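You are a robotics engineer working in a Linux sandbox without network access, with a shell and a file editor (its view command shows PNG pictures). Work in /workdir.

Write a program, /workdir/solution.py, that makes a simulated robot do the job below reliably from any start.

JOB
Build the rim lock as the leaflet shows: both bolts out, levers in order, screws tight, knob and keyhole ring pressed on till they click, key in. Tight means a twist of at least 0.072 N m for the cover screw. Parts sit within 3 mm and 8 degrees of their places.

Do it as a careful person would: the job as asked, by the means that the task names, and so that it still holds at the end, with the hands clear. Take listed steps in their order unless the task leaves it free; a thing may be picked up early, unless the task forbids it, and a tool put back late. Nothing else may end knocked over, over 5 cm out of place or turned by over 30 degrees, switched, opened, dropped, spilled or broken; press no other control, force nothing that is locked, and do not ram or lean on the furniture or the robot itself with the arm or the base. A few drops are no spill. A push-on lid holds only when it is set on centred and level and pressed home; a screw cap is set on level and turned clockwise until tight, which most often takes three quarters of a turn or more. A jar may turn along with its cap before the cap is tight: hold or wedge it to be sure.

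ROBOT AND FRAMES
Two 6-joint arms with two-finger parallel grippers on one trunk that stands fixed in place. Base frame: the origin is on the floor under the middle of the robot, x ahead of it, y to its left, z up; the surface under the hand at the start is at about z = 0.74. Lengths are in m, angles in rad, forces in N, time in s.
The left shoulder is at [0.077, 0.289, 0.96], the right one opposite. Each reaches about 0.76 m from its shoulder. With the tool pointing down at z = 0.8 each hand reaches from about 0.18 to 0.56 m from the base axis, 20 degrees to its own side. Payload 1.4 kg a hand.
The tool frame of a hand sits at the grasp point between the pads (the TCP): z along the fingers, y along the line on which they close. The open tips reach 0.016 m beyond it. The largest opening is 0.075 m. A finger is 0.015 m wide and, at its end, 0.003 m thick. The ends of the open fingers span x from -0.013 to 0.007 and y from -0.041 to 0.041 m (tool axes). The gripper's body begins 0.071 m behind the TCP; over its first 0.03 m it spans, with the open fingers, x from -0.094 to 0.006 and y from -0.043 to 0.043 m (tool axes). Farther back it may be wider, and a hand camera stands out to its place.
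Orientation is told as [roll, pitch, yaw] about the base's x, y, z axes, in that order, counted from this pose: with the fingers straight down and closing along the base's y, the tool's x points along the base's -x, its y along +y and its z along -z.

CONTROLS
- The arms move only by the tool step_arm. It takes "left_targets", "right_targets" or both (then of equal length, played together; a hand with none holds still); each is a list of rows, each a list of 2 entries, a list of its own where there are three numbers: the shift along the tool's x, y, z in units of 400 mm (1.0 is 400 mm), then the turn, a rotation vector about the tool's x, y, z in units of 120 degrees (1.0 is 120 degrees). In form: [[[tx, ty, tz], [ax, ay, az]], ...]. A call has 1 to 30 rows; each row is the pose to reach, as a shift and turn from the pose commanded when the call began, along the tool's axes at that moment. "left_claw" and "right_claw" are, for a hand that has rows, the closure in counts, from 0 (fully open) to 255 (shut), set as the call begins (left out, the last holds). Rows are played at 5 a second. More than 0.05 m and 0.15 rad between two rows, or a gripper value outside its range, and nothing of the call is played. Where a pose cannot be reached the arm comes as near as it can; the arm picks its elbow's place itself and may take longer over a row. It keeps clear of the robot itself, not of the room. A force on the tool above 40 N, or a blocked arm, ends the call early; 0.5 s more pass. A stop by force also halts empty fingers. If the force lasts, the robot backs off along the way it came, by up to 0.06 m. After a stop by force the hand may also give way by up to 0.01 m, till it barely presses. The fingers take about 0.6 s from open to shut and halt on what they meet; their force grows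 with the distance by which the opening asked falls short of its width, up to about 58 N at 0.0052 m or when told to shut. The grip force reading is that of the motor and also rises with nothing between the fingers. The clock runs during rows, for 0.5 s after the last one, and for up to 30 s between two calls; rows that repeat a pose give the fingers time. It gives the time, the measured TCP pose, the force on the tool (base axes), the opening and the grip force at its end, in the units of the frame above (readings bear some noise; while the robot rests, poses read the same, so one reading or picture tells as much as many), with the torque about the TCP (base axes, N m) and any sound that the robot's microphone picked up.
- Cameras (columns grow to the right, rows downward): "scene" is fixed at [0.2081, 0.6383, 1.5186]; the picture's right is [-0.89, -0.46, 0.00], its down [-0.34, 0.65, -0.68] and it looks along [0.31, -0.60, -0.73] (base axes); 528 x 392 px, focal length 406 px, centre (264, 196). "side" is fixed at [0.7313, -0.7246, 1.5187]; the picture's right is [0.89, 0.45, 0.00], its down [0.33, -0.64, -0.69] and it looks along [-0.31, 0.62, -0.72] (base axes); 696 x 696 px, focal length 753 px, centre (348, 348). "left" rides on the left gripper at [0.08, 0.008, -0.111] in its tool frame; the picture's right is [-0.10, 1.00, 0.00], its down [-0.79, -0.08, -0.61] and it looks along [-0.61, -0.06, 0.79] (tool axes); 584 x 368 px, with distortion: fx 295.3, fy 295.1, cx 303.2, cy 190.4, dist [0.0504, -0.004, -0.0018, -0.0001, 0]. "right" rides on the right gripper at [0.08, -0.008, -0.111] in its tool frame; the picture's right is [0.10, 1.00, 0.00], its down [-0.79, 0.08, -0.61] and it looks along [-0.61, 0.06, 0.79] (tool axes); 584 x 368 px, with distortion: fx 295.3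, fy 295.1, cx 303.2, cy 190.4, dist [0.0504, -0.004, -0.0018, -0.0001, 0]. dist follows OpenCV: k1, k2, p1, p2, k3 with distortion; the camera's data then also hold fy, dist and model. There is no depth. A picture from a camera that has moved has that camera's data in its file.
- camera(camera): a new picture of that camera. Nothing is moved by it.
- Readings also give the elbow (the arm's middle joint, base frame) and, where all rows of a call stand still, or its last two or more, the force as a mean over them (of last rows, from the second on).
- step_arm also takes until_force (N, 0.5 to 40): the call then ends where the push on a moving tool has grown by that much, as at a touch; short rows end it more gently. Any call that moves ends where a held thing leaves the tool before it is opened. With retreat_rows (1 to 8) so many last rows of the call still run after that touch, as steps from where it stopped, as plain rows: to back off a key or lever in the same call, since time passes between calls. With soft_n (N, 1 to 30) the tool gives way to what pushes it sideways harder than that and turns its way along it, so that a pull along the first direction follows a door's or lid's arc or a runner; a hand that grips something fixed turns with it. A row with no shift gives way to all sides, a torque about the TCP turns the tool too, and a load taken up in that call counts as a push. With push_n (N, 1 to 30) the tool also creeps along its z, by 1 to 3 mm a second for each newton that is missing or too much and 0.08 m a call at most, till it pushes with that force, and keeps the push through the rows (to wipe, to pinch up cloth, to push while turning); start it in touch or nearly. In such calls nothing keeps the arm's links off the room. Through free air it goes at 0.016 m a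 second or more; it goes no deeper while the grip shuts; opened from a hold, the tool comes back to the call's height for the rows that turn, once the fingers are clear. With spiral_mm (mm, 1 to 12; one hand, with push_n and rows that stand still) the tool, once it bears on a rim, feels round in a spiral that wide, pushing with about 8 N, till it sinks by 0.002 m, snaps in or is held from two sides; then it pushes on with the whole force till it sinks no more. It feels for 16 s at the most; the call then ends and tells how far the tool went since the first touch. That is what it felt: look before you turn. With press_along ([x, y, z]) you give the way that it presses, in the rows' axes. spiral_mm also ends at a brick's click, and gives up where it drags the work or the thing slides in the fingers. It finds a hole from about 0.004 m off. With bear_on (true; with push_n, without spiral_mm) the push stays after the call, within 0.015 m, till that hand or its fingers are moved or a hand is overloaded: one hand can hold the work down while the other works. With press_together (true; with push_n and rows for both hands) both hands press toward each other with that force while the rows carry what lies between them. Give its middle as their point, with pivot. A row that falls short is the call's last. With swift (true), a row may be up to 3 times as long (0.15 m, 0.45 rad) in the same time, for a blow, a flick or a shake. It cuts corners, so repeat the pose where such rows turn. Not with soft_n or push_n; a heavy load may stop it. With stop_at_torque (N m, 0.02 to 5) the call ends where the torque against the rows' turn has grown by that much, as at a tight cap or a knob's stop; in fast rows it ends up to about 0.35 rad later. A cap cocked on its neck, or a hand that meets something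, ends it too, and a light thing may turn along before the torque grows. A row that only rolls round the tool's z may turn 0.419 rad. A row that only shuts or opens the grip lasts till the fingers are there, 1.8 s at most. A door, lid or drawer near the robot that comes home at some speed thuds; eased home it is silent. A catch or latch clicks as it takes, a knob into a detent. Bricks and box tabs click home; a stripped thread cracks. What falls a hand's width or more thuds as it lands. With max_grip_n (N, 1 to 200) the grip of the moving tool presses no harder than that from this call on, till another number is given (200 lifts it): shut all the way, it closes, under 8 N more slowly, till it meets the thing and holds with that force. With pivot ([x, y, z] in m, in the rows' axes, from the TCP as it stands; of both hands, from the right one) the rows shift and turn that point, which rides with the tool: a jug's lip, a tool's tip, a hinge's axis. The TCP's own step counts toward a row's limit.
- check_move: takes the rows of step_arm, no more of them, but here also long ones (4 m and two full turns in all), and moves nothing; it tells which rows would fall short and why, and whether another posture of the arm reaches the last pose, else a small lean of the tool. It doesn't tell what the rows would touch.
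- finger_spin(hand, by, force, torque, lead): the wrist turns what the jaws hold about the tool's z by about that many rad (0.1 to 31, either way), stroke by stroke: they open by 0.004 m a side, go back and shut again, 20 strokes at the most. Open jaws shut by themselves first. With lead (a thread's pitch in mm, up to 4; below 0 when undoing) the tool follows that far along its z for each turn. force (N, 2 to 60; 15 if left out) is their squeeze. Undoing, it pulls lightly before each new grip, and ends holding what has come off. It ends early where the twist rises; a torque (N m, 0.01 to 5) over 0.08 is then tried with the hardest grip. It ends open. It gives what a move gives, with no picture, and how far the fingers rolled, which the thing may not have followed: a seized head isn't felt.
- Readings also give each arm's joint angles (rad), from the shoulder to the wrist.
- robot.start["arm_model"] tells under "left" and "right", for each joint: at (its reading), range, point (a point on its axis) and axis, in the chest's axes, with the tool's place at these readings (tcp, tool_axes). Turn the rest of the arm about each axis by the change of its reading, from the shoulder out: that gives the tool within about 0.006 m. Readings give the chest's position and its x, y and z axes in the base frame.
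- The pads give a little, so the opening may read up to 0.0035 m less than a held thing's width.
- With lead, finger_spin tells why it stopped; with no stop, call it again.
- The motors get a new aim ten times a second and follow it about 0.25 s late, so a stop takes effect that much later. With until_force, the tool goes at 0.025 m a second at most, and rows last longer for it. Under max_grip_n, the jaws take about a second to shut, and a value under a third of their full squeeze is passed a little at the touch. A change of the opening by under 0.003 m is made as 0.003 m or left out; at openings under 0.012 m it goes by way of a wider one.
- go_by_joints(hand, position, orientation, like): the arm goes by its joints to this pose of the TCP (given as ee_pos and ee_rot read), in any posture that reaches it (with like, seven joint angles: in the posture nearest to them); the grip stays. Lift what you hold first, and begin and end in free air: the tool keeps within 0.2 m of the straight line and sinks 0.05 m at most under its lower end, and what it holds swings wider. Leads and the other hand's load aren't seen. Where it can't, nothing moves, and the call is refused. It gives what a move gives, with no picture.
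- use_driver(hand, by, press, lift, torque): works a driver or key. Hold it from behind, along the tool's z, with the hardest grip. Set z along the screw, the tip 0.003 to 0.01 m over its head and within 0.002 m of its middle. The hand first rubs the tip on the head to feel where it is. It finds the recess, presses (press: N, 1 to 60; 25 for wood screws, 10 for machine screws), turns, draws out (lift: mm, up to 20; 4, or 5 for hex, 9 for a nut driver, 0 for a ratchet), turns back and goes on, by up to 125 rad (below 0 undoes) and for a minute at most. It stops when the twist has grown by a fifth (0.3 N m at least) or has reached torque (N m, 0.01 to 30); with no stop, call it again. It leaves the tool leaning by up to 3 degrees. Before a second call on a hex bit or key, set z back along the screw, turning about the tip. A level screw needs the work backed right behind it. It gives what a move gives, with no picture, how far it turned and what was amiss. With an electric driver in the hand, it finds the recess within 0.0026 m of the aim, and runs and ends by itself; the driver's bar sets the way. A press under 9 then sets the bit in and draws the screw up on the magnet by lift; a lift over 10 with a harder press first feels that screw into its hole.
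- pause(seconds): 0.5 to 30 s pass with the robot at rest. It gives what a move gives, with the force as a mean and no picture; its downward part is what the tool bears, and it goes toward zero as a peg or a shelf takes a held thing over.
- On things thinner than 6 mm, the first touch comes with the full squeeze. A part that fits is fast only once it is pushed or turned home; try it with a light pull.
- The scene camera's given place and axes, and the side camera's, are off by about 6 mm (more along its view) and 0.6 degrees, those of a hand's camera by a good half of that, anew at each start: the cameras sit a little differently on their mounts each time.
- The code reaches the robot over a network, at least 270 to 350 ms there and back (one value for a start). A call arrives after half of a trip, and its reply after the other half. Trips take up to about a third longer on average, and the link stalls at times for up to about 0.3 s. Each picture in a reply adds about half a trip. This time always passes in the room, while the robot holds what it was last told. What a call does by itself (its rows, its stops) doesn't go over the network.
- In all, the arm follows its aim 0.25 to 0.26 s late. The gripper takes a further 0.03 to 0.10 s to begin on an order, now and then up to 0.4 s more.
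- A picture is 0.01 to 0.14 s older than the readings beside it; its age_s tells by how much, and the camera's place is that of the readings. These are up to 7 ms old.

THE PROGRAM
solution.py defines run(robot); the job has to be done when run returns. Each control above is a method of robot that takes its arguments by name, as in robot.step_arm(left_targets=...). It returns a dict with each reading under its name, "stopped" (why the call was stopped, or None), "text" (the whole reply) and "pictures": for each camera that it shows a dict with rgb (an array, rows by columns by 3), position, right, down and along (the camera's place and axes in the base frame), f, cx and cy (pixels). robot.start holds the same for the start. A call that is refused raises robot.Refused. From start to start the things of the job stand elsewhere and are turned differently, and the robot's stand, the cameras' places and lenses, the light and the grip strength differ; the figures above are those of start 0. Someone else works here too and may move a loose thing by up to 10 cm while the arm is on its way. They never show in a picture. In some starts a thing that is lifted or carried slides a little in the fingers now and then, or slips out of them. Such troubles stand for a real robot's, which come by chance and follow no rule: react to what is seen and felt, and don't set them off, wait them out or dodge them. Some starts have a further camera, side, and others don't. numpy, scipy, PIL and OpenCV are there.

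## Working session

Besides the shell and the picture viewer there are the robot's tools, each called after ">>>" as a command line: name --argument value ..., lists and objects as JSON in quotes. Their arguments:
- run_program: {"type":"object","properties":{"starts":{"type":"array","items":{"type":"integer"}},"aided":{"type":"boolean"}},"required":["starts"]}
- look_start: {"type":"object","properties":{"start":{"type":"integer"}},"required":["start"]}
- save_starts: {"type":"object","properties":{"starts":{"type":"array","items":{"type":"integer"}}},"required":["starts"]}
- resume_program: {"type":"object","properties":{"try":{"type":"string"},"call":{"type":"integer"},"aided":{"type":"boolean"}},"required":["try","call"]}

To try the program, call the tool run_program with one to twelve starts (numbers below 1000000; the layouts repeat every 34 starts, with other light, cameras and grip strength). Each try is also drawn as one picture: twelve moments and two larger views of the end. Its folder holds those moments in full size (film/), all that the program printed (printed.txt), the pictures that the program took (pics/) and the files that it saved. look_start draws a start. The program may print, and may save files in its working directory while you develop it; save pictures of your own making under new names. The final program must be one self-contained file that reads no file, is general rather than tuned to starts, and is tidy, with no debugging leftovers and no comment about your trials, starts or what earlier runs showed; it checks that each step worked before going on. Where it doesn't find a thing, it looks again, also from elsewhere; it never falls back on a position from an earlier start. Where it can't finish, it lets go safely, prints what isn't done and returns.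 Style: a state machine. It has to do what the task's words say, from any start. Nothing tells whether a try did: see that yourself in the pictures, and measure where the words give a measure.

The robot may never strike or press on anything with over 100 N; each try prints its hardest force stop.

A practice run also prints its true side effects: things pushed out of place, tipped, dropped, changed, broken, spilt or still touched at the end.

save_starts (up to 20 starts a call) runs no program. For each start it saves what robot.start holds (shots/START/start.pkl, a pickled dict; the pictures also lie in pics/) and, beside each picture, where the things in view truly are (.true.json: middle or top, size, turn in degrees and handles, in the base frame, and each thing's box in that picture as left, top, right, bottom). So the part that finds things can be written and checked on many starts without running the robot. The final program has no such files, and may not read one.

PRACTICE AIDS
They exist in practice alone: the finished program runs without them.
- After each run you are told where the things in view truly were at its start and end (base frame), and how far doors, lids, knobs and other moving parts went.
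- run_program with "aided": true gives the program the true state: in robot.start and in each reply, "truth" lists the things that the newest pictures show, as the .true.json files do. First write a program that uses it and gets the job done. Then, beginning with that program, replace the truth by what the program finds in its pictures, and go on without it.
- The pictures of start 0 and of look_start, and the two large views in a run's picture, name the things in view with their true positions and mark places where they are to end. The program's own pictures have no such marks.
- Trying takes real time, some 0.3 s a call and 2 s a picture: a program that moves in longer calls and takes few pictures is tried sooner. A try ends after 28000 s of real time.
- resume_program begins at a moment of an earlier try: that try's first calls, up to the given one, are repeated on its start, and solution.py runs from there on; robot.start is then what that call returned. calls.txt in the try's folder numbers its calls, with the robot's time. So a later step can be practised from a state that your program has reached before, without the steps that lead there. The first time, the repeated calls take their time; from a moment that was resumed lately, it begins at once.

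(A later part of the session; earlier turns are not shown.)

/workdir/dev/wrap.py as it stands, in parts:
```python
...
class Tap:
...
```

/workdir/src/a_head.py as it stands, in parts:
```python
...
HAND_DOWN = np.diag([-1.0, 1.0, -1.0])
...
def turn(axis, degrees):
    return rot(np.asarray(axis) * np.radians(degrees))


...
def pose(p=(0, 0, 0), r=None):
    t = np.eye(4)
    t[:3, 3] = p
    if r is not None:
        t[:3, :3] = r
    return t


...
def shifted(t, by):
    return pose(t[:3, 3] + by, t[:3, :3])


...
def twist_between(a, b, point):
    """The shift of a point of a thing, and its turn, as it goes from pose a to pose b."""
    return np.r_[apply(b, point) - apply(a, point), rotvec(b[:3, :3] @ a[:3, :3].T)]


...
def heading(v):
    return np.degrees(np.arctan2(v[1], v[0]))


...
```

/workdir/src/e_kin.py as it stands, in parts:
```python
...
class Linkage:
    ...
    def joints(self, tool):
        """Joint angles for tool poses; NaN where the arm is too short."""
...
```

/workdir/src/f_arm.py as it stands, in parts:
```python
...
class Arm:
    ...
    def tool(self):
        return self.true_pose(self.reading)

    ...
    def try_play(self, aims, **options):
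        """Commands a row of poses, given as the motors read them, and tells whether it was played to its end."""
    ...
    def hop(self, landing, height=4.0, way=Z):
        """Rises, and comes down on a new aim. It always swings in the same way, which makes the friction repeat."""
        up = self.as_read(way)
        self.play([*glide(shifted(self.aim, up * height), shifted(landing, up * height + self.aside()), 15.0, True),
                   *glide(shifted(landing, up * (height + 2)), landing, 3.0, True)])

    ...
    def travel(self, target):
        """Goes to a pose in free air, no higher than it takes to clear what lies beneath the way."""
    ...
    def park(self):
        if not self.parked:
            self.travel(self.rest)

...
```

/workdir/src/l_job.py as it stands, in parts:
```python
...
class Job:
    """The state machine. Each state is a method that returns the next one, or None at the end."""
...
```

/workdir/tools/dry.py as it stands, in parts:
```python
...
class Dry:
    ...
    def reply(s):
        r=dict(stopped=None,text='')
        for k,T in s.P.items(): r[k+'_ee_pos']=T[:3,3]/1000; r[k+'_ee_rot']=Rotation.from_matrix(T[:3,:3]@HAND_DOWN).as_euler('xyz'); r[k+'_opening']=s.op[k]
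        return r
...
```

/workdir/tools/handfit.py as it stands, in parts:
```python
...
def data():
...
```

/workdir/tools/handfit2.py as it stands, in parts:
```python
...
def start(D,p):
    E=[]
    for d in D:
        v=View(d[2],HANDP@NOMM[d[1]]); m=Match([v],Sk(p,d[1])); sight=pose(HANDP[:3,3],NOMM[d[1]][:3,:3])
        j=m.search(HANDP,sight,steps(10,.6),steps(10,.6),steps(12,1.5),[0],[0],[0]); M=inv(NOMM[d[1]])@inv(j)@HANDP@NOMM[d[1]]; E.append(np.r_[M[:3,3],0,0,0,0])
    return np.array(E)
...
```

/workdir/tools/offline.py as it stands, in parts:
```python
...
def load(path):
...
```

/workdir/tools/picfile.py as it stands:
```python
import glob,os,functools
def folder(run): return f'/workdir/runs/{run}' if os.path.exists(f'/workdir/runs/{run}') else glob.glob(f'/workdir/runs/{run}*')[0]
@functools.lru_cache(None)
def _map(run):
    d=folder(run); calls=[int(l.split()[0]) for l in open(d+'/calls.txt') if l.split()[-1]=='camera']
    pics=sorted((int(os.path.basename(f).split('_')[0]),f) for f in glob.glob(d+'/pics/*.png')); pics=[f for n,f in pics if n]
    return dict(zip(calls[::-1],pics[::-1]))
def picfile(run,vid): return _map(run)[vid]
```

```bash
cd /workdir && cat > dev/x8.py <<'EOF'

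def run(robot):
    tap = _TAP[0] = Tap(robot); Tap.Refused = robot.Refused
    job = _JOB[0] = Job(tap); rng = np.random.default_rng(0); data = []
    for arm in job.bench.arms: arm.park()
    A = np.array([8, 12, -11, 16, 12, 14]) / 1000
    P = {'direct': [0, 0], 'fast': [1, -.85, .7, -.55, .4, -.25, .1, 0], 'fast1.7': np.array([1, -.85, .7, -.55, .4, -.25, .1, 0]) * 1.7,
         'slow': [1, 1, -.8, -.8, .6, .6, -.4, -.4, .2, .2, 0], 'short': [1.3, -1, .7, -.35, 0], 'hop': None}
    which = int(robot.start['right_ee_pos'][0] * 1e4) % 2
    for arm in job.bench.arms[which:][:1]:
        s = arm.sign
        for k, (p, tilt, roll) in enumerate([((500, s * 20, 850), 30, 0), ((400, s * 200, 850), 0, 90)]):
            out = heading(np.array(p) - arm.linkage.base)
            T = pose(p, turn(Z, out) @ turn(Y, -tilt) @ HAND_DOWN @ turn(Z, roll))
            arm.travel(T); q0 = arm.linkage.joints(arm.aim)
            for name, pattern in P.items():
                for n in range(7):
                    q = q0 + rng.normal(size=6) * 0.008
                    if pattern is None:
                        arm.hop(arm.linkage.tool(q))
                    else:
                        arm.try_play(list(arm.linkage.tool(q + np.array(pattern)[:, None] * A)))
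                    data.append((arm.side, k, name, twist_between(arm.aim, arm.reading, (0, 0, 0)), arm.linkage.joints(arm.aim) - arm.linkage.joints(arm.reading)))
        arm.park()
    pickle.dump(data, open('fric.pkl', 'wb'))
EOF
python3 tools/mk.py --extra dev/x8.py
```

```text
144633
```

>>> run_program --starts '[113,102,105]'

```text
start 113: the program ran to its end; ended at 214 s after 94 calls; force stops 0; side effects: none; picture: runs/038_start113/film.png
truly, at the start (base frame, m): brass deadbolt middle [0.282, 0.068, 0.749], turned 103.0 degrees; red lock lever middle [0.57, 0.043, 0.755], turned -87.0 degrees; yellow lock lever middle [0.397, 0.033, 0.755], turned -87.0 degrees; green lock lever middle [0.628, 0.046, 0.755], turned -87.0 degrees; blue lock lever middle [0.512, 0.04, 0.755], turned -87.0 degrees; white lock lever middle [0.454, 0.036, 0.755], turned -87.0 degrees; bevelled brass bolt middle [0.302, -0.399, 0.748], turned 106.0 degrees; latch spring middle [0.323, -0.16, 0.746], turned 66.0 degrees; brass follower middle [0.321, -0.273, 0.749], turned 15.0 degrees; black lock cover middle [0.567, -0.381, 0.761], turned -93.0 degrees; square spindle middle [0.445, 0.199, 0.771], turned -84.0 degrees; brass knob rose middle [0.717, 0.212, 0.744], turned 21.0 degrees; long bit key middle [0.606, -0.264, 0.743], turned -90.0 degrees; cover screw middle [0.632, 0.177, 0.744], turned 57.0 degrees; cover screw middle [0.385, 0.204, 0.743], turned 152.0 degrees; white china knob middle [0.331, 0.191, 0.764], turned -61.0 degrees
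truly, at the end (base frame, m): brass deadbolt middle [0.282, 0.068, 0.749], turned 103.0 degrees; red lock lever middle [0.57, 0.043, 0.755], turned -87.0 degrees; yellow lock lever middle [0.397, 0.033, 0.755], turned -87.0 degrees; green lock lever middle [0.628, 0.046, 0.755], turned -87.0 degrees; blue lock lever middle [0.512, 0.04, 0.755], turned -87.0 degrees; white lock lever middle [0.454, 0.036, 0.755], turned -87.0 degrees; bevelled brass bolt middle [0.302, -0.399, 0.748], turned 106.0 degrees; latch spring middle [0.323, -0.16, 0.746], turned 66.0 degrees; brass follower middle [0.321, -0.273, 0.749], turned 15.0 degrees; black lock cover middle [0.567, -0.381, 0.761], turned -93.0 degrees; square spindle middle [0.445, 0.199, 0.771], turned -84.0 degrees; brass knob rose middle [0.717, 0.212, 0.744], turned 21.0 degrees; long bit key middle [0.606, -0.264, 0.743], turned -90.0 degrees; cover screw middle [0.632, 0.177, 0.744], turned 57.0 degrees; cover screw middle [0.385, 0.204, 0.743], turned 152.0 degrees; white china knob middle [0.331, 0.191, 0.764], turned -61.0 degrees

start 102: the program ran to its end; ended at 214 s after 94 calls; force stops 0; side effects: none; picture: runs/038_start102/film.png
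truly, at the start (base frame, m): brass deadbolt middle [0.624, -0.116, 0.749], turned -144.0 degrees; red lock lever middle [0.497, 0.041, 0.755], turned -92.0 degrees; yellow lock lever middle [0.324, 0.048, 0.755], turned -92.0 degrees; green lock lever middle [0.555, 0.039, 0.755], turned -92.0 degrees; blue lock lever middle [0.44, 0.043, 0.755], turned -92.0 degrees; white lock lever middle [0.382, 0.046, 0.755], turned -92.0 degrees; bevelled brass bolt middle [0.292, -0.218, 0.748], turned -72.0 degrees; latch spring middle [0.378, -0.342, 0.746], turned 1.0 degrees; brass follower middle [0.33, -0.427, 0.749], turned -38.0 degrees; black lock cover middle [0.51, -0.391, 0.761], turned -26.0 degrees; square spindle middle [0.667, 0.173, 0.771], turned -72.0 degrees; brass knob rose middle [0.629, 0.359, 0.744], turned -6.0 degrees; long bit key middle [0.508, 0.262, 0.743], turned -180.0 degrees; cover screw middle [0.283, 0.326, 0.744], turned 142.0 degrees; cover screw middle [0.345, -0.135, 0.743], turned 165.0 degrees; white china knob middle [0.519, 0.356, 0.764], turned -110.0 degrees
truly, at the end (base frame, m): brass deadbolt middle [0.624, -0.116, 0.749], turned -144.0 degrees; red lock lever middle [0.497, 0.041, 0.755], turned -92.0 degrees; yellow lock lever middle [0.324, 0.048, 0.755], turned -92.0 degrees; green lock lever middle [0.555, 0.039, 0.755], turned -92.0 degrees; blue lock lever middle [0.44, 0.043, 0.755], turned -92.0 degrees; white lock lever middle [0.382, 0.046, 0.755], turned -92.0 degrees; bevelled brass bolt middle [0.292, -0.218, 0.748], turned -72.0 degrees; latch spring middle [0.378, -0.342, 0.746], turned 1.0 degrees; brass follower middle [0.33, -0.427, 0.749], turned -38.0 degrees; black lock cover middle [0.51, -0.391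, 0.761], turned -26.0 degrees; square spindle middle [0.667, 0.173, 0.771], turned -72.0 degrees; brass knob rose middle [0.629, 0.359, 0.744], turned -6.0 degrees; long bit key middle [0.508, 0.262, 0.743], turned -180.0 degrees; cover screw middle [0.283, 0.326, 0.744], turned 142.0 degrees; cover screw middle [0.345, -0.135, 0.743], turned 165.0 degrees; white china knob middle [0.519, 0.356, 0.764], turned -110.0 degrees

start 105: the program ran to its end; ended at 213 s after 94 calls; force stops 0; side effects: none; picture: runs/038_start105/film.png
truly, at the start (base frame, m): brass deadbolt middle [0.269, -0.391, 0.749], turned 41.0 degrees; red lock lever middle [0.503, 0.04, 0.755], turned -90.0 degrees; yellow lock lever middle [0.329, 0.04, 0.755], turned -90.0 degrees; green lock lever middle [0.561, 0.04, 0.755], turned -90.0 degrees; blue lock lever middle [0.445, 0.04, 0.755], turned -90.0 degrees; white lock lever middle [0.387, 0.04, 0.755], turned -90.0 degrees; bevelled brass bolt middle [0.262, -0.28, 0.748], turned 9.0 degrees; latch spring middle [0.264, -0.194, 0.746], turned -27.0 degrees; brass follower middle [0.434, -0.474, 0.749], turned 102.0 degrees; black lock cover middle [0.534, -0.311, 0.761], turned 175.0 degrees; square spindle middle [0.419, 0.213, 0.771], turned -124.0 degrees; brass knob rose middle [0.293, -0.113, 0.744], turned -136.0 degrees; long bit key middle [0.561, -0.067, 0.743], turned -4.0 degrees; cover screw middle [0.646, 0.178, 0.744], turned 65.0 degrees; white china knob middle [0.286, 0.333, 0.764], turned -150.0 degrees; brass keyhole ring middle [0.544, -0.169, 0.744], turned 113.0 degrees
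truly, at the end (base frame, m): brass deadbolt middle [0.269, -0.391, 0.749], turned 41.0 degrees; red lock lever middle [0.503, 0.04, 0.755], turned -90.0 degrees; yellow lock lever middle [0.329, 0.04, 0.755], turned -90.0 degrees; green lock lever middle [0.561, 0.04, 0.755], turned -90.0 degrees; blue lock lever middle [0.445, 0.04, 0.755], turned -90.0 degrees; white lock lever middle [0.387, 0.04, 0.755], turned -90.0 degrees; bevelled brass bolt middle [0.262, -0.28, 0.748], turned 9.0 degrees; latch spring middle [0.264, -0.194, 0.746], turned -27.0 degrees; brass follower middle [0.434, -0.474, 0.749], turned 102.0 degrees; black lock cover middle [0.534, -0.311, 0.761], turned 175.0 degrees; square spindle middle [0.419, 0.213, 0.771], turned -124.0 degrees; brass knob rose middle [0.293, -0.113, 0.744], turned -136.0 degrees; long bit key middle [0.561, -0.067, 0.743], turned -4.0 degrees; white china knob middle [0.286, 0.333, 0.764], turned -150.0 degrees; brass keyhole ring middle [0.544, -0.169, 0.744], turned 113.0 degrees; cross screwdriver middle [0.387, -0.577, 0.755], turned -18.0 degrees
```

```bash
cd /workdir; cat > /tmp/f.py <<'EOF'
import pickle,numpy as np,glob,sys
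f=lambda v:np.array2string(v,formatter={'float':lambda x:'%5.1f'%x})
for fn in sorted(glob.glob('runs/%s_start*/fric.pkl'%sys.argv[1])):
    d=pickle.load(open(fn,'rb')); print(fn,d[0][0])
    for k in dict.fromkeys(x[1] for x in d):
        for name in dict.fromkeys(x[2] for x in d):
            T=np.array([x[3] for x in d if x[1]==k and x[2]==name]); J=np.array([x[4] for x in d if x[1]==k and x[2]==name])*1e3
            print(k,'%-8s'%name,'sd %.2f'%np.linalg.norm(T[:,:3].std(0)),np.round(T[:,:3].std(0),2),'mean',f(T[:,:3].mean(0)),'J sd',f(J.std(0)),'J mean',f(J.mean(0)))
EOF
python3 /tmp/f.py 038
```

```text
runs/038_start102/fric.pkl left
0 direct   sd 2.89 [1.37 1.59 1.99] mean [  0.1   0.6   0.2] J sd [  3.6   4.0   3.4   2.2   3.5   1.9] J mean [ -1.5   1.2  -1.3   0.3   1.9   1.6]
0 fast     sd 1.36 [0.41 1.03 0.79] mean [ -0.4   0.1   0.5] J sd [  2.1   2.5   3.1   3.7   1.1   1.0] J mean [  0.1   1.4   0.1  -2.5   0.2  -0.4]
0 fast1.7  sd 1.07 [0.44 0.58 0.78] mean [ -0.3   0.2  -0.1] J sd [  1.6   2.2   2.9   3.5   3.0   1.0] J mean [  0.3   0.4  -0.9  -0.6  -0.4   0.3]
0 slow     sd 1.44 [0.99 0.37 0.97] mean [ -0.7   0.1   0.0] J sd [  1.5   0.8   3.8   3.6   2.5   1.8] J mean [  0.7   1.9  -3.0   0.5  -0.4   0.6]
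0 short    sd 1.55 [0.76 0.86 1.05] mean [ -0.7   0.3  -0.5] J sd [  2.6   2.6   5.2   4.1   3.0   1.6] J mean [  0.1   0.7  -2.8   0.1   0.7   1.1]
0 hop      sd 2.16 [0.64 1.09 1.75] mean [  0.5   0.7   2.1] J sd [  1.9   4.5   4.4   3.9   2.6   1.8] J mean [ -2.4   2.9   3.6  -6.0   2.7   1.9]
1 direct   sd 1.78 [0.37 1.23 1.23] mean [ -0.0   0.4  -0.5] J sd [  3.4   4.7   2.4   3.6   2.9   3.1] J mean [ -0.5  -2.2   1.0  -1.1  -0.9   0.6]
1 fast     sd 0.78 [0.54 0.33 0.45] mean [ -0.3   0.6   0.0] J sd [  1.5   1.8   1.8   1.7   2.5   1.4] J mean [ -1.5   1.5  -2.0   0.0   0.3   1.9]
1 fast1.7  sd 0.80 [0.21 0.5  0.59] mean [ -0.4   0.1  -0.3] J sd [  1.8   1.8   1.5   2.0   1.5   1.6] J mean [ -0.1  -1.3   0.7  -2.1   0.8   1.7]
1 slow     sd 1.01 [0.32 0.83 0.49] mean [ -0.3   0.7  -0.3] J sd [  2.1   1.4   1.1   2.1   2.0   2.3] J mean [ -0.9  -0.4  -0.8  -1.1  -0.8   0.7]
1 short    sd 0.82 [0.32 0.72 0.21] mean [ -0.1   0.5  -0.6] J sd [  2.1   1.2   1.3   1.3   1.0   2.8] J mean [ -1.7  -1.9   0.5  -1.0   1.0   1.9]
1 hop      sd 1.32 [0.57 0.92 0.76] mean [  0.5   0.3   1.1] J sd [  2.6   2.1   1.5   1.6   2.3   2.3] J mean [ -1.4   0.7   4.0  -4.9   0.4   1.2]
runs/038_start105/fric.pkl left
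0 direct   sd 3.11 [1.72 1.39 2.19] mean [ -1.0   0.3  -0.2] J sd [  3.8   5.1   4.4   5.6   2.9   1.8] J mean [  1.0   0.8  -1.1  -3.4  -1.4   0.8]
0 fast     sd 1.37 [0.44 1.01 0.81] mean [ -0.2  -0.3  -0.2] J sd [  2.0   2.2   5.9   6.2   1.2   1.9] J mean [  0.4  -0.9   1.0  -1.2   0.5  -0.7]
0 fast1.7  sd 1.87 [0.73 0.94 1.44] mean [ -0.3   0.1  -0.0] J sd [  2.0   4.0   5.2   4.1   1.5   1.9] J mean [ -0.0   0.8  -1.4   0.2  -0.0  -0.5]
0 slow     sd 2.38 [0.5  1.5  1.78] mean [ -0.2   0.1   0.3] J sd [  2.8   2.5   4.8   4.6   1.8   1.0] J mean [ -0.2  -0.7   3.2  -4.8   0.5  -0.3]
0 short    sd 2.02 [1.07 0.79 1.52] mean [ -0.1   0.3  -0.8] J sd [  1.8   4.6   4.4   1.4   2.0   1.8] J mean [ -0.4  -1.7   0.5  -0.9   0.2   0.8]
0 hop      sd 2.57 [0.63 1.36 2.09] mean [  1.0   0.5   2.2] J sd [  2.4   7.0   8.1   5.9   3.5   2.3] J mean [ -2.3  -0.1   9.4  -9.9   2.1   1.0]
1 direct   sd 2.15 [0.9  1.34 1.41] mean [ -1.7   1.0  -0.7] J sd [  4.7   4.9   4.4   3.3   3.1   3.3] J mean [ -0.0   0.9  -4.7  -1.5  -1.4  -0.1]
1 fast     sd 0.98 [0.43 0.77 0.43] mean [ -0.5   0.3   0.2] J sd [  1.4   1.6   3.2   2.8   1.3   2.6] J mean [ -0.4   1.2  -0.8  -1.9   0.4   0.6]
1 fast1.7  sd 1.00 [0.58 0.6  0.56] mean [ -0.5  -0.4   0.0] J sd [  2.0   3.3   3.8   3.4   1.0   1.8] J mean [  1.8  -1.2   1.8  -3.5  -0.4   0.6]
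1 slow     sd 0.67 [0.27 0.58 0.2 ] mean [  0.1   0.4   0.0] J sd [  1.9   1.4   1.7   2.0   1.4   1.7] J mean [ -0.5  -1.3   1.8  -2.2  -1.6   0.5]
1 short    sd 1.10 [0.36 0.89 0.53] mean [ -0.3   0.0  -0.3] J sd [  2.5   1.4   2.5   2.6   1.7   2.0] J mean [  0.2  -0.7  -0.3  -0.5   0.1   0.9]
1 hop      sd 1.08 [0.62 0.58 0.67] mean [  0.5   0.3   1.4] J sd [  2.0   1.4   3.5   4.0   2.7   2.1] J mean [ -2.2   4.3   0.4  -1.3   1.9   3.6]
runs/038_start113/fric.pkl left
0 direct   sd 3.03 [1.48 1.9  1.84] mean [  0.1   0.4  -0.6] J sd [  4.4   3.7   5.2   5.9   1.7   1.4] J mean [ -0.5  -0.7  -1.1   1.4  -0.7   0.5]
0 fast     sd 1.55 [0.66 1.11 0.86] mean [ -0.4  -0.3  -0.1] J sd [  2.1   1.7   2.2   1.7   1.1   1.9] J mean [  1.2  -0.2   0.3  -1.0  -1.0  -0.2]
0 fast1.7  sd 1.52 [0.52 0.64 1.28] mean [ -0.5  -0.1   0.1] J sd [  0.8   1.6   2.5   2.3   1.7   1.3] J mean [  1.0   1.2  -1.4  -0.3  -1.3  -1.2]
0 slow     sd 1.38 [0.66 0.77 0.92] mean [  0.0   0.4   0.1] J sd [  1.5   1.4   3.5   2.7   1.9   1.3] J mean [ -1.0   0.4  -0.0  -1.0   1.1  -0.3]
0 short    sd 1.82 [0.92 1.   1.22] mean [ -0.1   0.9  -0.5] J sd [  2.3   3.6   3.7   2.4   2.1   2.2] J mean [ -1.0   0.5  -2.5   0.5  -1.1   0.6]
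0 hop      sd 2.35 [0.65 0.92 2.06] mean [  1.0   0.7   2.1] J sd [  2.0   5.0   3.3   2.7   3.1   2.0] J mean [ -2.9   1.7   5.2  -5.9   2.2   1.1]
1 direct   sd 1.99 [0.71 1.37 1.27] mean [ -0.7   0.8  -0.6] J sd [  3.6   4.4   3.3   3.0   3.2   1.8] J mean [ -0.3  -1.0  -1.5  -0.9  -1.8  -2.9]
1 fast     sd 0.93 [0.43 0.53 0.64] mean [ -0.2   0.3   0.1] J sd [  1.5   2.3   2.5   2.4   1.0   1.7] J mean [ -0.4   0.5  -0.2  -1.0  -0.3  -0.4]
1 fast1.7  sd 0.91 [0.55 0.62 0.4 ] mean [ -0.5  -0.1   0.1] J sd [  1.7   1.2   3.2   2.7   1.9   2.3] J mean [  1.1  -0.1   0.5  -2.7  -0.6  -0.6]
1 slow     sd 1.01 [0.44 0.67 0.61] mean [ -0.4  -0.0   0.3] J sd [  1.9   2.7   2.9   2.3   1.9   1.8] J mean [  0.1  -0.5   2.2  -4.6   0.8  -0.3]
1 short    sd 0.89 [0.59 0.52 0.41] mean [ -0.3   0.7  -0.2] J sd [  1.5   1.3   1.5   2.7   1.2   1.2] J mean [ -1.5   0.5  -1.8  -0.1   0.2   2.2]
1 hop      sd 1.08 [0.35 0.85 0.57] mean [  0.9  -0.1   2.0] J sd [  2.0   2.2   1.9   1.7   3.0   2.6] J mean [ -0.8   2.1   5.8  -5.7   0.2   0.6]
```

```bash
cd /workdir && cat > dev/x8.py <<'EOF'

def run(robot):
    tap = _TAP[0] = Tap(robot); Tap.Refused = robot.Refused
    job = _JOB[0] = Job(tap); rng = np.random.default_rng(0); data = []
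    for arm in job.bench.arms: arm.park()
    A = np.array([8, 12, -11, 16, 12, 14]) / 1000
    fast = np.array([1, -.85, .7, -.55, .4, -.25, .1, 0]) * 1.3
    arm = job.bench.arms[1]; s = arm.sign
    p, tilt, roll = (500, s * 20, 850), 30, 0
    out = heading(np.array(p) - arm.linkage.base)
    T = pose(p, turn(Z, out) @ turn(Y, -tilt) @ HAND_DOWN @ turn(Z, roll))
    arm.travel(T); q0 = arm.linkage.joints(arm.aim)
    def note(name): data.append((name, arm.aim, arm.linkage.joints(arm.aim), np.array(arm.reply['left_ee_pos']) * 1000, np.array(arm.reply['left_ee_rot']), np.array(arm.reply['left_joint angles']), arm.linkage.joints(arm.reading), arm.reply['left_wrist_force'], arm.reply['left_ft_torque']))
    for n in range(10):
        arm.try_play(list(arm.linkage.tool(q0 + np.r_[rng.normal(size=(1, 6)), fast[:, None] * np.ones(6)] * A))); note('same')
    for n in [*range(24), *range(24, 0, -1)]:
        arm.try_play([arm.linkage.tool(q0 + np.array([n / 1000, 0, 0, 0, 0, 0]))]); note('j1')
    for n in range(24):
        arm.try_play([shifted(arm.linkage.tool(q0), -n * Z)]); note('down')
    for n in range(6):
        arm.try_play([arm.aim]); note('still')
    arm.park()
    pickle.dump(data, open('fric.pkl', 'wb'))
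EOF
python3 tools/mk.py --extra dev/x8.py
```

```text
144521
```

>>> run_program --starts '[105]'

```text
start 105: the program ran to its end; ended at 130 s after 96 calls; force stops 0; side effects: none; picture: runs/039_start105/film.png
truly, at the start (base frame, m): brass deadbolt middle [0.269, -0.391, 0.749], turned 41.0 degrees; red lock lever middle [0.503, 0.04, 0.755], turned -90.0 degrees; yellow lock lever middle [0.329, 0.04, 0.755], turned -90.0 degrees; green lock lever middle [0.561, 0.04, 0.755], turned -90.0 degrees; blue lock lever middle [0.445, 0.04, 0.755], turned -90.0 degrees; white lock lever middle [0.387, 0.04, 0.755], turned -90.0 degrees; bevelled brass bolt middle [0.262, -0.28, 0.748], turned 9.0 degrees; latch spring middle [0.264, -0.194, 0.746], turned -27.0 degrees; brass follower middle [0.434, -0.474, 0.749], turned 102.0 degrees; black lock cover middle [0.534, -0.311, 0.761], turned 175.0 degrees; square spindle middle [0.419, 0.213, 0.771], turned -124.0 degrees; brass knob rose middle [0.293, -0.113, 0.744], turned -136.0 degrees; long bit key middle [0.561, -0.067, 0.743], turned -4.0 degrees; cover screw middle [0.646, 0.178, 0.744], turned 65.0 degrees; white china knob middle [0.286, 0.333, 0.764], turned -150.0 degrees; brass keyhole ring middle [0.544, -0.169, 0.744], turned 113.0 degrees
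truly, at the end (base frame, m): brass deadbolt middle [0.269, -0.391, 0.749], turned 41.0 degrees; red lock lever middle [0.503, 0.04, 0.755], turned -90.0 degrees; yellow lock lever middle [0.329, 0.04, 0.755], turned -90.0 degrees; green lock lever middle [0.561, 0.04, 0.755], turned -90.0 degrees; blue lock lever middle [0.445, 0.04, 0.755], turned -90.0 degrees; white lock lever middle [0.387, 0.04, 0.755], turned -90.0 degrees; bevelled brass bolt middle [0.262, -0.28, 0.748], turned 9.0 degrees; latch spring middle [0.264, -0.194, 0.746], turned -27.0 degrees; brass follower middle [0.434, -0.474, 0.749], turned 102.0 degrees; black lock cover middle [0.534, -0.311, 0.761], turned 175.0 degrees; square spindle middle [0.419, 0.213, 0.771], turned -124.0 degrees; brass knob rose middle [0.293, -0.113, 0.744], turned -136.0 degrees; long bit key middle [0.561, -0.067, 0.743], turned -4.0 degrees; white china knob middle [0.286, 0.333, 0.764], turned -150.0 degrees; brass keyhole ring middle [0.544, -0.169, 0.744], turned 113.0 degrees; cross screwdriver middle [0.387, -0.577, 0.755], turned -18.0 degrees
```

```bash
cd /workdir; cat > /tmp/f.py <<'EOF'
import pickle,numpy as np,glob,sys
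f=lambda v:np.array2string(v,formatter={'float':lambda x:'%5.1f'%x})
for fn in sorted(glob.glob('runs/%s_start*/fric.pkl'%sys.argv[1])):
    d=pickle.load(open(fn,'rb')); q0=d[0][2]; p0=d[0][1][:3,3]; j0=d[0][5]
    for name,aim,qa,pos,r,ja,q,F,M in d:
        if name=='j1': print('%.0f:%.1f'%((qa-q0)[0]*1e3,(np.arctan2(pos[1]-300,pos[0]-60)-np.arctan2(p0[1]-300,p0[0]-60))*1e3),end=' ')
        else: print(name,f(aim[:3,3]-p0),f(pos-p0),'res',f((qa-q)*1e3),'ja',f((ja-j0)[[0,1,3,4,5,6]]*1e3),F)
EOF
python3 /tmp/f.py 039
```

```text
same [  0.0   0.0   0.0] [ -1.1  -0.5  -0.4] res [  1.1   2.5  -6.1   4.0  -2.2  -0.4] ja [  0.0   0.0   0.0   0.0   0.0   0.0] [-4.5, 1.0, 0.0]
same [  0.0   0.0   0.0] [  0.1  -0.0  -0.8] res [  1.1  -1.0  -1.7   3.1  -2.3   1.3] ja [ -2.0   5.0  -8.0   3.0   0.0  -4.0] [0.1, 0.3, 1.0]
same [  0.0   0.0   0.0] [  1.0  -1.0   1.6] res [  1.1  -2.4  10.4  -6.6   0.2   3.8] ja [ -2.0   5.0 -17.0  12.0  -3.0  -5.0] [-0.8, 1.7, 1.1]
same [  0.0   0.0   0.0] [  0.2  -0.6  -2.4] res [  1.1  -6.3   1.5   3.2   0.8   1.4] ja [ -2.0   9.0  -8.0   1.0  -3.0  -2.0] [-3.5, 2.7, 0.2]
same [  0.0   0.0   0.0] [ -0.6  -0.2  -1.9] res [  1.1  -3.7  -0.2   0.3   2.0  -0.1] ja [ -2.0   5.0  -5.0   1.0  -5.0  -2.0] [-3.0, 3.0, -1.9]
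same [  0.0   0.0   0.0] [ -0.7   1.1  -1.1] res [ -0.9   2.9  -9.3   5.9   4.3   0.5] ja [ -4.0   0.0   2.0  -2.0  -7.0  -2.0] [-1.1, 0.4, -1.0]
same [  0.0   0.0   0.0] [  0.3   0.2  -1.1] res [ -0.9  -3.3   1.7   0.0  -0.8   2.1] ja [ -4.0   5.0  -8.0   5.0  -3.0  -5.0] [0.6, 0.2, -0.8]
same [  0.0   0.0   0.0] [ -0.8  -1.0  -0.7] res [  0.3  -1.6   0.5  -0.4   2.2   0.4] ja [  0.0   4.0  -7.0   5.0  -5.0  -4.0] [0.4, -0.1, 0.2]
same [  0.0   0.0   0.0] [  0.2  -1.0  -0.7] res [  0.3  -2.6   1.1   2.9   2.8   1.4] ja [ -2.0   4.0  -7.0   1.0  -5.0  -4.0] [1.3, -1.0, -0.9]
same [  0.0   0.0   0.0] [ -0.4  -0.0   0.7] res [  0.3   2.5  -1.7  -0.5  -2.5  -0.8] ja [  0.0   2.0  -8.0   8.0  -1.0  -2.0] [0.8, -0.8, -0.4]
0:-0.4 1:-0.4 2:0.7 3:1.0 4:2.2 5:2.1 6:4.4 7:4.4 8:5.8 9:6.4 10:6.5 11:8.1 12:10.0 13:10.0 14:13.7 15:13.6 16:16.1 17:16.7 18:16.7 19:16.7 20:16.8 21:18.9 22:18.5 23:18.6 24:21.8 23:20.8 22:21.0 21:18.8 20:19.8 19:18.5 18:18.5 17:17.6 16:16.6 15:14.6 14:13.0 13:12.5 12:13.0 11:13.0 10:12.6 9:10.9 8:9.8 7:9.8 6:8.1 5:6.3 4:6.6 3:5.3 2:4.1 1:5.0 down [  0.0   0.0   0.0] [  0.5   0.9  -0.3] res [ -3.5  -1.4   1.8  -2.0   1.1   3.7] ja [ -4.0   4.0  -8.0   7.0  -3.0  -5.0] [0.4, 0.5, 0.3]
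down [  0.0   0.0  -1.0] [  0.6   0.8  -0.5] res [ -3.4  -1.0   4.4  -5.0   1.1   3.6] ja [ -4.0   4.0  -8.0   5.0  -3.0  -5.0] [1.2, 0.1, 0.2]
down [  0.0   0.0  -2.0] [  0.8   0.6  -0.4] res [ -3.0   0.9   4.9  -5.4  -0.2   3.2] ja [ -4.0   4.0  -8.0   3.0  -3.0  -5.0] [0.5, 0.3, -0.1]
down [  0.0   0.0  -3.0] [  1.4   0.9  -0.8] res [ -3.0   1.1   6.7  -6.4  -0.6   2.3] ja [ -5.0   5.0  -8.0   1.0  -3.0  -5.0] [-0.6, 0.1, 0.0]
down [  0.0   0.0  -4.0] [  1.4   0.5  -2.1] res [ -3.0  -0.9   9.4  -8.0  -1.0   1.7] ja [ -4.0   7.0  -8.0   0.0  -3.0  -5.0] [-0.6, -0.7, -0.3]
down [  0.0   0.0  -5.0] [  1.1   0.1  -2.2] res [ -2.4   0.4  10.8 -10.8  -0.4   2.7] ja [ -4.0   7.0  -8.0   0.0  -3.0  -4.0] [0.0, 1.0, 0.0]
down [  0.0   0.0  -6.0] [  1.0   0.3  -3.2] res [ -2.4   2.0   7.6  -8.3  -0.3   2.9] ja [ -4.0   9.0  -1.0  -7.0  -3.0  -4.0] [0.1, -1.1, 0.0]
down [  0.0   0.0  -7.0] [  1.1   0.1  -4.9] res [ -2.4  -0.4   9.3  -8.5  -0.4   2.7] ja [ -4.0  12.0  -3.0  -9.0  -3.0  -4.0] [0.3, 0.9, -0.2]
down [  0.0   0.0  -8.0] [  1.1   0.1  -4.9] res [ -2.4   0.9  11.2 -11.7  -0.4   2.7] ja [ -4.0  12.0  -3.0  -9.0  -3.0  -4.0] [0.6, 0.1, 0.5]
down [  0.0   0.0  -9.0] [  0.8   0.4  -6.1] res [ -2.4   3.1   6.1  -7.9  -0.3   2.9] ja [ -4.0  10.0   4.0 -16.0  -3.0  -4.0] [-0.5, 0.5, 0.7]
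down [  0.0   0.0 -10.0] [  0.8   0.1  -7.1] res [ -2.1   0.9  10.7 -12.2  -0.6   2.4] ja [ -4.0  12.0   4.0 -18.0  -3.0  -4.0] [-0.5, 0.1, -0.5]
down [  0.0   0.0 -11.0] [  1.3  -0.3  -8.5] res [ -1.9  -0.5  10.8  -8.9  -0.7   2.3] ja [ -4.0  16.0   4.0 -23.0  -3.0  -4.0] [-0.2, 0.8, 0.3]
down [  0.0   0.0 -12.0] [  1.4   0.1  -9.0] res [ -1.9   2.3   7.3  -6.2  -0.3   3.0] ja [ -4.0  16.0   7.0 -27.0  -3.0  -4.0] [0.2, 0.1, 0.1]
down [  0.0   0.0 -13.0] [  1.6  -0.2  -8.8] res [ -1.9   2.7  11.7 -11.0  -0.4   2.7] ja [ -4.0  16.0   7.0 -27.0  -3.0  -4.0] [-1.0, 0.4, -0.2]
down [  0.0   0.0 -14.0] [  0.2   0.2 -11.1] res [ -1.6   4.9   3.1  -6.6  -0.8   2.0] ja [ -2.0  16.0  16.0 -34.0  -3.0  -4.0] [0.3, 0.0, -0.1]
down [  0.0   0.0 -15.0] [  0.4   0.1 -12.4] res [ -1.6   2.8   5.8  -8.2  -0.8   2.0] ja [ -2.0  19.0  16.0 -35.0  -3.0  -4.0] [-0.1, -0.5, 0.8]
down [  0.0   0.0 -16.0] [  0.5  -0.1 -13.2] res [ -1.4   3.2   5.7  -7.5  -0.9   1.8] ja [ -2.0  21.0  16.0 -39.0  -3.0  -4.0] [1.1, 0.1, 1.3]
down [  0.0   0.0 -17.0] [  1.0  -0.1 -14.2] res [ -1.4   1.6   8.6  -8.7  -0.7   2.3] ja [ -4.0  23.0  16.0 -40.0  -3.0  -4.0] [-0.9, -0.3, 0.8]
down [  0.0   0.0 -18.0] [  0.1  -0.4 -16.2] res [ -0.4   0.9   6.1  -7.7  -1.4   1.0] ja [ -2.0  24.0  21.0 -46.0  -3.0  -4.0] [-3.9, 2.3, 0.7]
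down [  0.0   0.0 -19.0] [  0.6  -0.5 -16.5] res [ -0.4   1.7   7.1  -7.4  -1.2   1.3] ja [ -2.0  26.0  21.0 -49.0  -3.0  -4.0] [0.2, 0.0, 1.0]
down [  0.0   0.0 -20.0] [  0.7   0.2 -17.2] res [ -0.4   3.3   5.6  -7.4  -0.6   2.5] ja [ -4.0  26.0  26.0 -54.0  -3.0  -4.0] [0.6, -1.4, -0.1]
down [  0.0   0.0 -21.0] [  0.7  -0.0 -19.4] res [ -0.4   0.4   6.0  -5.9  -0.7   2.2] ja [ -2.0  30.0  25.0 -56.0  -3.0  -4.0] [-0.9, -0.2, 0.1]
down [  0.0   0.0 -22.0] [  0.4   0.1 -21.9] res [ -0.4  -3.7   8.3  -8.2  -0.7   0.4] ja [ -4.0  35.0  25.0 -56.0  -3.0  -4.0] [-1.3, 1.5, -0.3]
down [  0.0   0.0 -23.0] [  0.8  -0.0 -21.8] res [ -0.4  -2.0   9.3  -8.9  -0.6   0.7] ja [ -4.0  35.0  25.0 -58.0  -3.0  -4.0] [0.2, 0.0, 0.5]
still [  0.0   0.0 -23.0] [  0.8  -0.0 -21.8] res [ -0.4  -2.0   9.3  -8.9  -0.6   0.7] ja [ -4.0  35.0  25.0 -58.0  -3.0  -4.0] [-0.7, 0.0, -0.6]
still [  0.0   0.0 -23.0] [  0.8  -0.0 -21.8] res [ -0.4  -2.0   9.3  -8.9  -0.6   0.7] ja [ -4.0  35.0  25.0 -58.0  -3.0  -4.0] [-0.7, 0.6, -0.2]
still [  0.0   0.0 -23.0] [  0.8  -0.0 -21.8] res [ -0.4  -2.0   9.3  -8.9  -0.6   0.7] ja [ -4.0  35.0  25.0 -58.0  -3.0  -4.0] [-1.5, 0.2, 0.0]
still [  0.0   0.0 -23.0] [  0.8  -0.0 -21.8] res [ -0.4  -2.0   9.3  -8.9  -0.6   0.7] ja [ -4.0  35.0  25.0 -58.0  -3.0  -4.0] [-0.5, 0.7, 0.4]
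still [  0.0   0.0 -23.0] [  0.8  -0.0 -21.8] res [ -0.4  -2.0   9.3  -8.9  -0.6   0.7] ja [ -4.0  37.0  25.0 -58.0  -3.0  -4.0] [-0.5, 0.7, 0.4]
still [  0.0   0.0 -23.0] [  0.8  -0.0 -21.9] res [ -0.4  -2.2   9.1  -8.5  -0.6   0.7] ja [ -4.0  37.0  25.0 -58.0  -3.0  -4.0] [-0.9, -0.4, 0.1]
```

```bash
cd /workdir && cat src/e_find.py; cat tools/resurvey.py; cat tools/picfile.py; cat tools/lib.py | head -30
```

```text
# ---------------------------------------------------------------- finding things by their colours

def ramp(values, low, high):
    return np.clip((values - low) / (high - low), 0, 1)


def sharpness(sights):
    """How large the table looks along some lines of sight; 1 from 250 mm straight above."""
    return np.abs(sights[..., 2]) * 250 / (sights ** 2).sum(-1)


def silhouette(view, things, grow):
    """Marks the pixels that some things may cover."""
    mask = np.zeros(view.rgb.shape[:2], np.uint8)
    for shape, where in things:
        for corners in shape.corners:
            points = apply(where, corners)
            points = points[(points - view.eye) @ view.camera[:3, 2] > 10]
            if len(points) > 2:
                cv2.fillConvexPoly(mask, cv2.convexHull(np.rint(view.project(points)).astype(np.int32)), 1)
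    return cv2.dilate(mask, np.ones((2 * grow + 1,) * 2, np.uint8)) > 0


def clarity(view, cameras, spots):
    """From 0 to 1, how well each spot on the table would show if a picture were taken from each of some poses."""
    free = np.pad(~silhouette(view, view.hand_shapes(), 14)[14:-14, 14:-14], 14).astype(np.float32)
    seen = np.array([sample(free, view.project(apply(view.camera @ inv(camera), spots))) for camera in cameras])
    return seen * ramp(sharpness(spots - cameras[:, None, :3, 3]), 0.28, 0.55)


def materials(view):
    """How much each pixel looks like each material, from 0 to 255, judged against the table near it."""
    tints = view.tints(0.8)
    light, green, blue = np.moveaxis(tints, -1, 0)
    free = ~silhouette(view, view.hand_shapes(), 4)
    teal = free & (green > 0.1) & (green < 0.45) & (blue < 0.7 * green + 0.02) & (blue > -0.15)
    usual = np.median(tints[teal], axis=0) if teal.sum() > 500 else np.array([4.9, 0.2, 0.0])
    plain = free & (np.abs(green - usual[1]) < 0.09) & (np.abs(blue - usual[2]) < 0.06)
    bright = (light > usual[0] + 0.3) & (green > -0.03) & (blue > -0.15)
    broad = cv2.morphologyEx((bright | ~free).astype(np.uint8), cv2.MORPH_OPEN, np.ones((61, 61), np.uint8)) > 0
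    sunlit = free & bright & (broad | (green > 0.06))
    weights = ((plain & (light > usual[0] - 0.25)) | sunlit).astype(np.float32)[..., None]
    sums = cv2.GaussianBlur(np.dstack([tints * weights, weights]), (0, 0), 14)
    light, green, blue = np.moveaxis(tints - (sums[..., :3] + 0.01 * usual) / (sums[..., 3:] + 0.01), -1, 0)
    warm = ramp(-green - blue, 0.22, 0.42) * ramp(-blue, 0.02, 0.1)
    dark = ramp(-light, -0.3, -0.1) * ramp(blue - green, 0.1, 0.2) * (1 - warm)
    foreign = np.maximum(ramp(-green, 0.04, 0.11), ramp(np.abs(blue), 0.1, 0.2))
    shares = {"free": free, "table": 1 - foreign, "warm": warm, "dark": dark, "steel": foreign * (1 - warm),
              "white": ramp(light, 0.05, 0.25) * foreign * ramp(blue, -0.22, -0.12),
              "yellow": ramp(-blue, 0.3, 0.5) * ramp(-green, 0.1, 0.2), "red": ramp(blue - green, 0.5, 0.8),
              "green": ramp(green - blue, 0.25, 0.5), "blue": ramp(blue, 0.2, 0.35)}
    return {name: (share * 255).astype(np.uint8) for name, share in shares.items()}


class Chart:
    """What some pictures show of a level plane, seen from above."""
    CELL = 2.0
    LOW, HIGH = np.array([150.0, -600.0]), np.array([830.0, 600.0])

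    def __init__(self, views, height, known=()):
        eyes = np.array([view.eye[:2] for view in views])
        self.low = np.maximum(self.LOW, eyes.min(0) - 420)
        axes = [np.arange(a, b, self.CELL) for a, b in zip(self.low, np.minimum(self.HIGH, eyes.max(0) + 420))]
        self.cells = np.dstack([*np.meshgrid(*axes, indexing="ij"), np.full([len(a) for a in axes], height)])
        self.layers = []
        for view in views:
            view.materials = view.materials or materials(view)
            uv = view.project(self.cells).astype(np.float32)
            clear = ((view.materials["free"] > 0) & ~silhouette(view, known, 2)).astype(np.float32)
            weight = cv2.remap(clear, uv, None, cv2.INTER_LINEAR) * sharpness(self.cells - view.eye) ** 4
            self.layers.append((view, uv, weight.astype(np.float32)))

    def of(self, material):
        """From -1 to 1 how much each cell looks like the material; slightly below 0 where it was not seen."""
        votes = sum(weight * (cv2.remap(view.materials[material], uv, None, cv2.INTER_LINEAR) / np.float32(127.5) - 1)
                    for view, uv, weight in self.layers)
        return (votes - 0.0006) / (sum(weight for _, _, weight in self.layers) + 0.003)


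def stencils(shape, rest, yaws):
    """For each yaw, weights over the shape's footprint and over a band round it."""
    points = apply(rest, shape.origin + (np.argwhere(shape.voxels) + 0.5) * shape.VOXEL)[:, :2]
    half = int(np.linalg.norm(points, axis=1).max() / Chart.CELL) + 10
    fine = np.zeros((4 * (2 * half + 1),) * 2, np.uint8)
    fine[tuple((4 * (points / Chart.CELL + half + 0.5)).astype(int).T)] = 1
    fine = cv2.morphologyEx(fine, cv2.MORPH_CLOSE, np.ones((3, 3), np.uint8))
    away = ndimage.distance_transform_edt(1 - fine) * Chart.CELL / 4
    masks = np.dstack([fine, (away > 2 + shape.radius / 60) & (away < 7 + shape.radius / 20)]).astype(np.float32)
    masks = cv2.resize(masks, None, fx=0.25, fy=0.25, interpolation=cv2.INTER_AREA)
    for yaw in yaws:
        turned = cv2.warpAffine(masks, cv2.getRotationMatrix2D((half, half), yaw, 1), masks.shape[:2])
        yield np.moveaxis(turned / turned.sum((0, 1)), -1, 0)


def likely_places(part, rest, views, known, count):
    """The places at which the colours best suit the part, as (suitability, frame on the table)."""
    mark = part.mark or part.shape
    chart = Chart(views, TABLE + apply(rest, mark.centre)[2], known)
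    inside = chart.of(part.colour)
    around = chart.of(part.ground) if part.ground else -inside
    yaws = [0.0] if part.is_round(rest) else np.arange(0, 360, np.clip(600 / mark.radius, 4, 20))
    fits = np.array([cv2.filter2D(inside, -1, inner, borderType=cv2.BORDER_CONSTANT)
                     + cv2.filter2D(around, -1, outer, borderType=cv2.BORDER_CONSTANT)
                     for inner, outer in stencils(mark, rest, yaws)]) / 2
    best = fits.max(0)
    peaks = np.argwhere((best == ndimage.maximum_filter(best, int(mark.radius / 5) + 5)) & (best > 0.3))
    peaks = sorted(map(tuple, peaks), key=lambda cell: -best[cell])[:count]
    return [(best[i, j], flat(*chart.cells[i, j, :2], TABLE, yaws[fits[:, i, j].argmax()])) for i, j in peaks]


def best_views(views, shape, where, known, count):
    """The pictures that show most of a shape, and show it largest."""
    points = apply(where, shape.some(40))
    worth = [view.sees(points, known).mean() ** 2 * view.eye[2] / np.linalg.norm(view.eye - points.mean(0)) ** 2
             for view in views]
    return [views[k] for k in np.argsort(worth)[::-1][:count] if worth[k] > 0.3 * max(worth)]


def fit_lying(part, guess, views, known, shift, yaw):
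    """Fits a part that lies within about that many mm and degrees of the guess."""
    match = Match(views, part.shape, known, part.cue)
    frame = pose(apply(guess, part.shape.centre))
    stride = max(1.0, shift / 6)
    yaws = [0] if part.is_round(guess) else steps(yaw, min(5.0, 150 * stride / part.shape.radius))
    guess = match.search(guess, frame, steps(shift, stride), steps(shift, stride), [0], [0], [0], yaws)
    if part.rock:
        for scale in (1, 0.5):
            rock = steps(part.rock * scale, 4 * scale)
            guess = match.search(guess, frame, *[steps(6 * scale, 3 * scale)] * 2, rock, rock, rock, steps(2, 2) * scale)
    found = match.refine(guess, frame, part.looseness + sigmas((0, 0, 0.8), 0))
    return match.score(found), found


def search(part, rest, views, known, count=4):
    """Sightings of a part as (likelihood, pose), the best first."""
    sightings = []
    for suitability, place in likely_places(part, rest, views, known, count):
        chosen = best_views(views, part.shape, place @ rest, known, 3)
        for flip in (0,) if part.is_round(rest) else (0, 180):
            middle = pose(apply(rest, (part.mark or part.shape).centre) * (1, 1, 0))
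            guess = place @ middle @ flat(0, 0, 0, flip) @ inv(middle) @ rest
            score, found = fit_lying(part, guess, chosen, known, 4 + part.shape.radius / 30, 6 + 400 / part.shape.radius)
            sightings.append((score * suitability, found))
    return sorted(sightings, key=lambda s: -s[0])
import sys; sys.path.insert(0,'/workdir/tools')
from snap import *
import json
def pictures(run):
    out=[]
    for f in sorted(glob.glob(f'/workdir/runs/{run}/pics/*.json'),key=lambda f:int(os.path.basename(f).split('_')[0])):
        b=os.path.basename(f)[:-5]; k,side=b.split('_')[:2]
        if int(k) and side in('left','right'):
            p=json.load(open(f)); p['file']=f[:-4]+'png'; p['side']=side; p['call']=int(k); out.append(p)
    return out
def resurvey(run,keep=None):
    d=pickle.load(open(f'/workdir/runs/{run}/snap/0.pkl','rb')); r=R(); r.start=d['start']; B=Job(r).bench; P=pictures(run)
    nominal={a.side:a.mount.copy() for a in B.arms}
    def look(a):
        p=P.pop(0); assert p['side']==a.side; p['rgb']=cv2.imread(p['file'])[:,:,::-1].copy()
        rd=camera_pose(p)@inv(nominal[a.side]); q=a.linkage.joints(rd)[0]; a.play_taken=np.clip(a.play_taken+a.swing-q,-a.PLAY,a.PLAY); a.swing=q
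        a.reading=nudged(rd,np.r_[0,0,0,Z*a.play_taken],a.linkage.base)
        v=View(p); v.arm,v.reading,v.shapes=a,a.reading,hand_shapes(75); a.place(v); return v
    for a in B.arms:
        a.look=lambda a=a:look(a); a.travel=a.set_opening=a.park=lambda *x:None
    cal=B.calibrate
    def calibrate(s): B.last=s; cal(s)
    B.calibrate=calibrate
    B.look_twice=lambda *x:[]
    while B.clutter is None:
        try: B.survey()
        except Setback as e: print(e)
    return B
def save_sightings(run):
    B=resurvey(run); T=[B.case,B.rack,B.stand,*B.parts]
    pickle.dump(([(a.mount,a.errors) for a in B.arms],{t.name:t.where for t in T},[(B.arms.index(s.view.arm),s.view.reading,s.thing.name,s.seen,s.weight) for s in B.last]),open(f'/workdir/runs/{run}/sight.pkl','wb'))
def load_sightings(run):
    d=pickle.load(open(f'/workdir/runs/{run}/snap/0.pkl','rb')); r=R(); r.start=d['start']; B=Job(r).bench; A,W,SS=pickle.load(open(f'/workdir/runs/{run}/sight.pkl','rb'))
    T={t.name:t for t in [B.case,B.rack,B.stand,*B.parts]}
    for a,(m,e) in zip(B.arms,A): a.mount,a.errors=m,np.r_[e,np.zeros(len(Arm.ERROR_DOUBT)-len(e))]
    for k,w in W.items(): T[k].where=w
    S=[]
    for i,rd,k,seen,w in SS:
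        s=Sighting.__new__(Sighting); s.view=R(); s.view.arm,s.view.reading=B.arms[i],rd; s.thing,s.seen,s.weight=T[k],seen,w; S.append(s)
    return B,S
if __name__=='__main__':
    for run in sys.argv[1:]: t=time.time(); save_sightings(run); print(run,time.time()-t,flush=True)
import glob,os,functools
def folder(run): return f'/workdir/runs/{run}' if os.path.exists(f'/workdir/runs/{run}') else glob.glob(f'/workdir/runs/{run}*')[0]
@functools.lru_cache(None)
def _map(run):
    d=folder(run); calls=[int(l.split()[0]) for l in open(d+'/calls.txt') if l.split()[-1]=='camera']
    pics=sorted((int(os.path.basename(f).split('_')[0]),f) for f in glob.glob(d+'/pics/*.png')); pics=[f for n,f in pics if n]
    return dict(zip(calls[::-1],pics[::-1]))
def picfile(run,vid): return _map(run)[vid]
import sys,pickle,time,glob,os
sys.path.insert(0,'/workdir/tools')
for _f in sorted(glob.glob('/workdir/src/*.py')): exec(compile(open(_f).read(),_f,'exec'))
from mont import mont
np.set_printoptions(precision=2,suppress=True,linewidth=200)
def draw(v,items,z=3,pad=12,others=(),box=None):
    U=[v.project(apply(T,v.visible_edges(S,T,others)[0])) for S,T in items]; A=np.vstack(U+[v.project(apply(items[0][1],items[0][0].centre[None]))])
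    B=A if box is None else np.array(box); a=np.clip(B.min(0)-pad,0,[570,355]).astype(int); b=np.maximum(B.max(0)+pad,a+10).astype(int)
    im=v.rgb[a[1]:b[1],a[0]:b[0]]; im=(255*np.clip(im/max(np.percentile(im,97),1),0,1)**.8).astype(np.uint8)
    if z>10: z=min(8,z/max(im.shape[:2]))
    im=cv2.resize(im,None,fx=z,fy=z,interpolation=cv2.INTER_CUBIC)
    for u in ((A-a+.5)*z-.5).round().astype(int):
        if 0<=u[0]<im.shape[1] and 0<=u[1]<im.shape[0]: im[u[1],u[0]]=(255,0,0)
    return im
```

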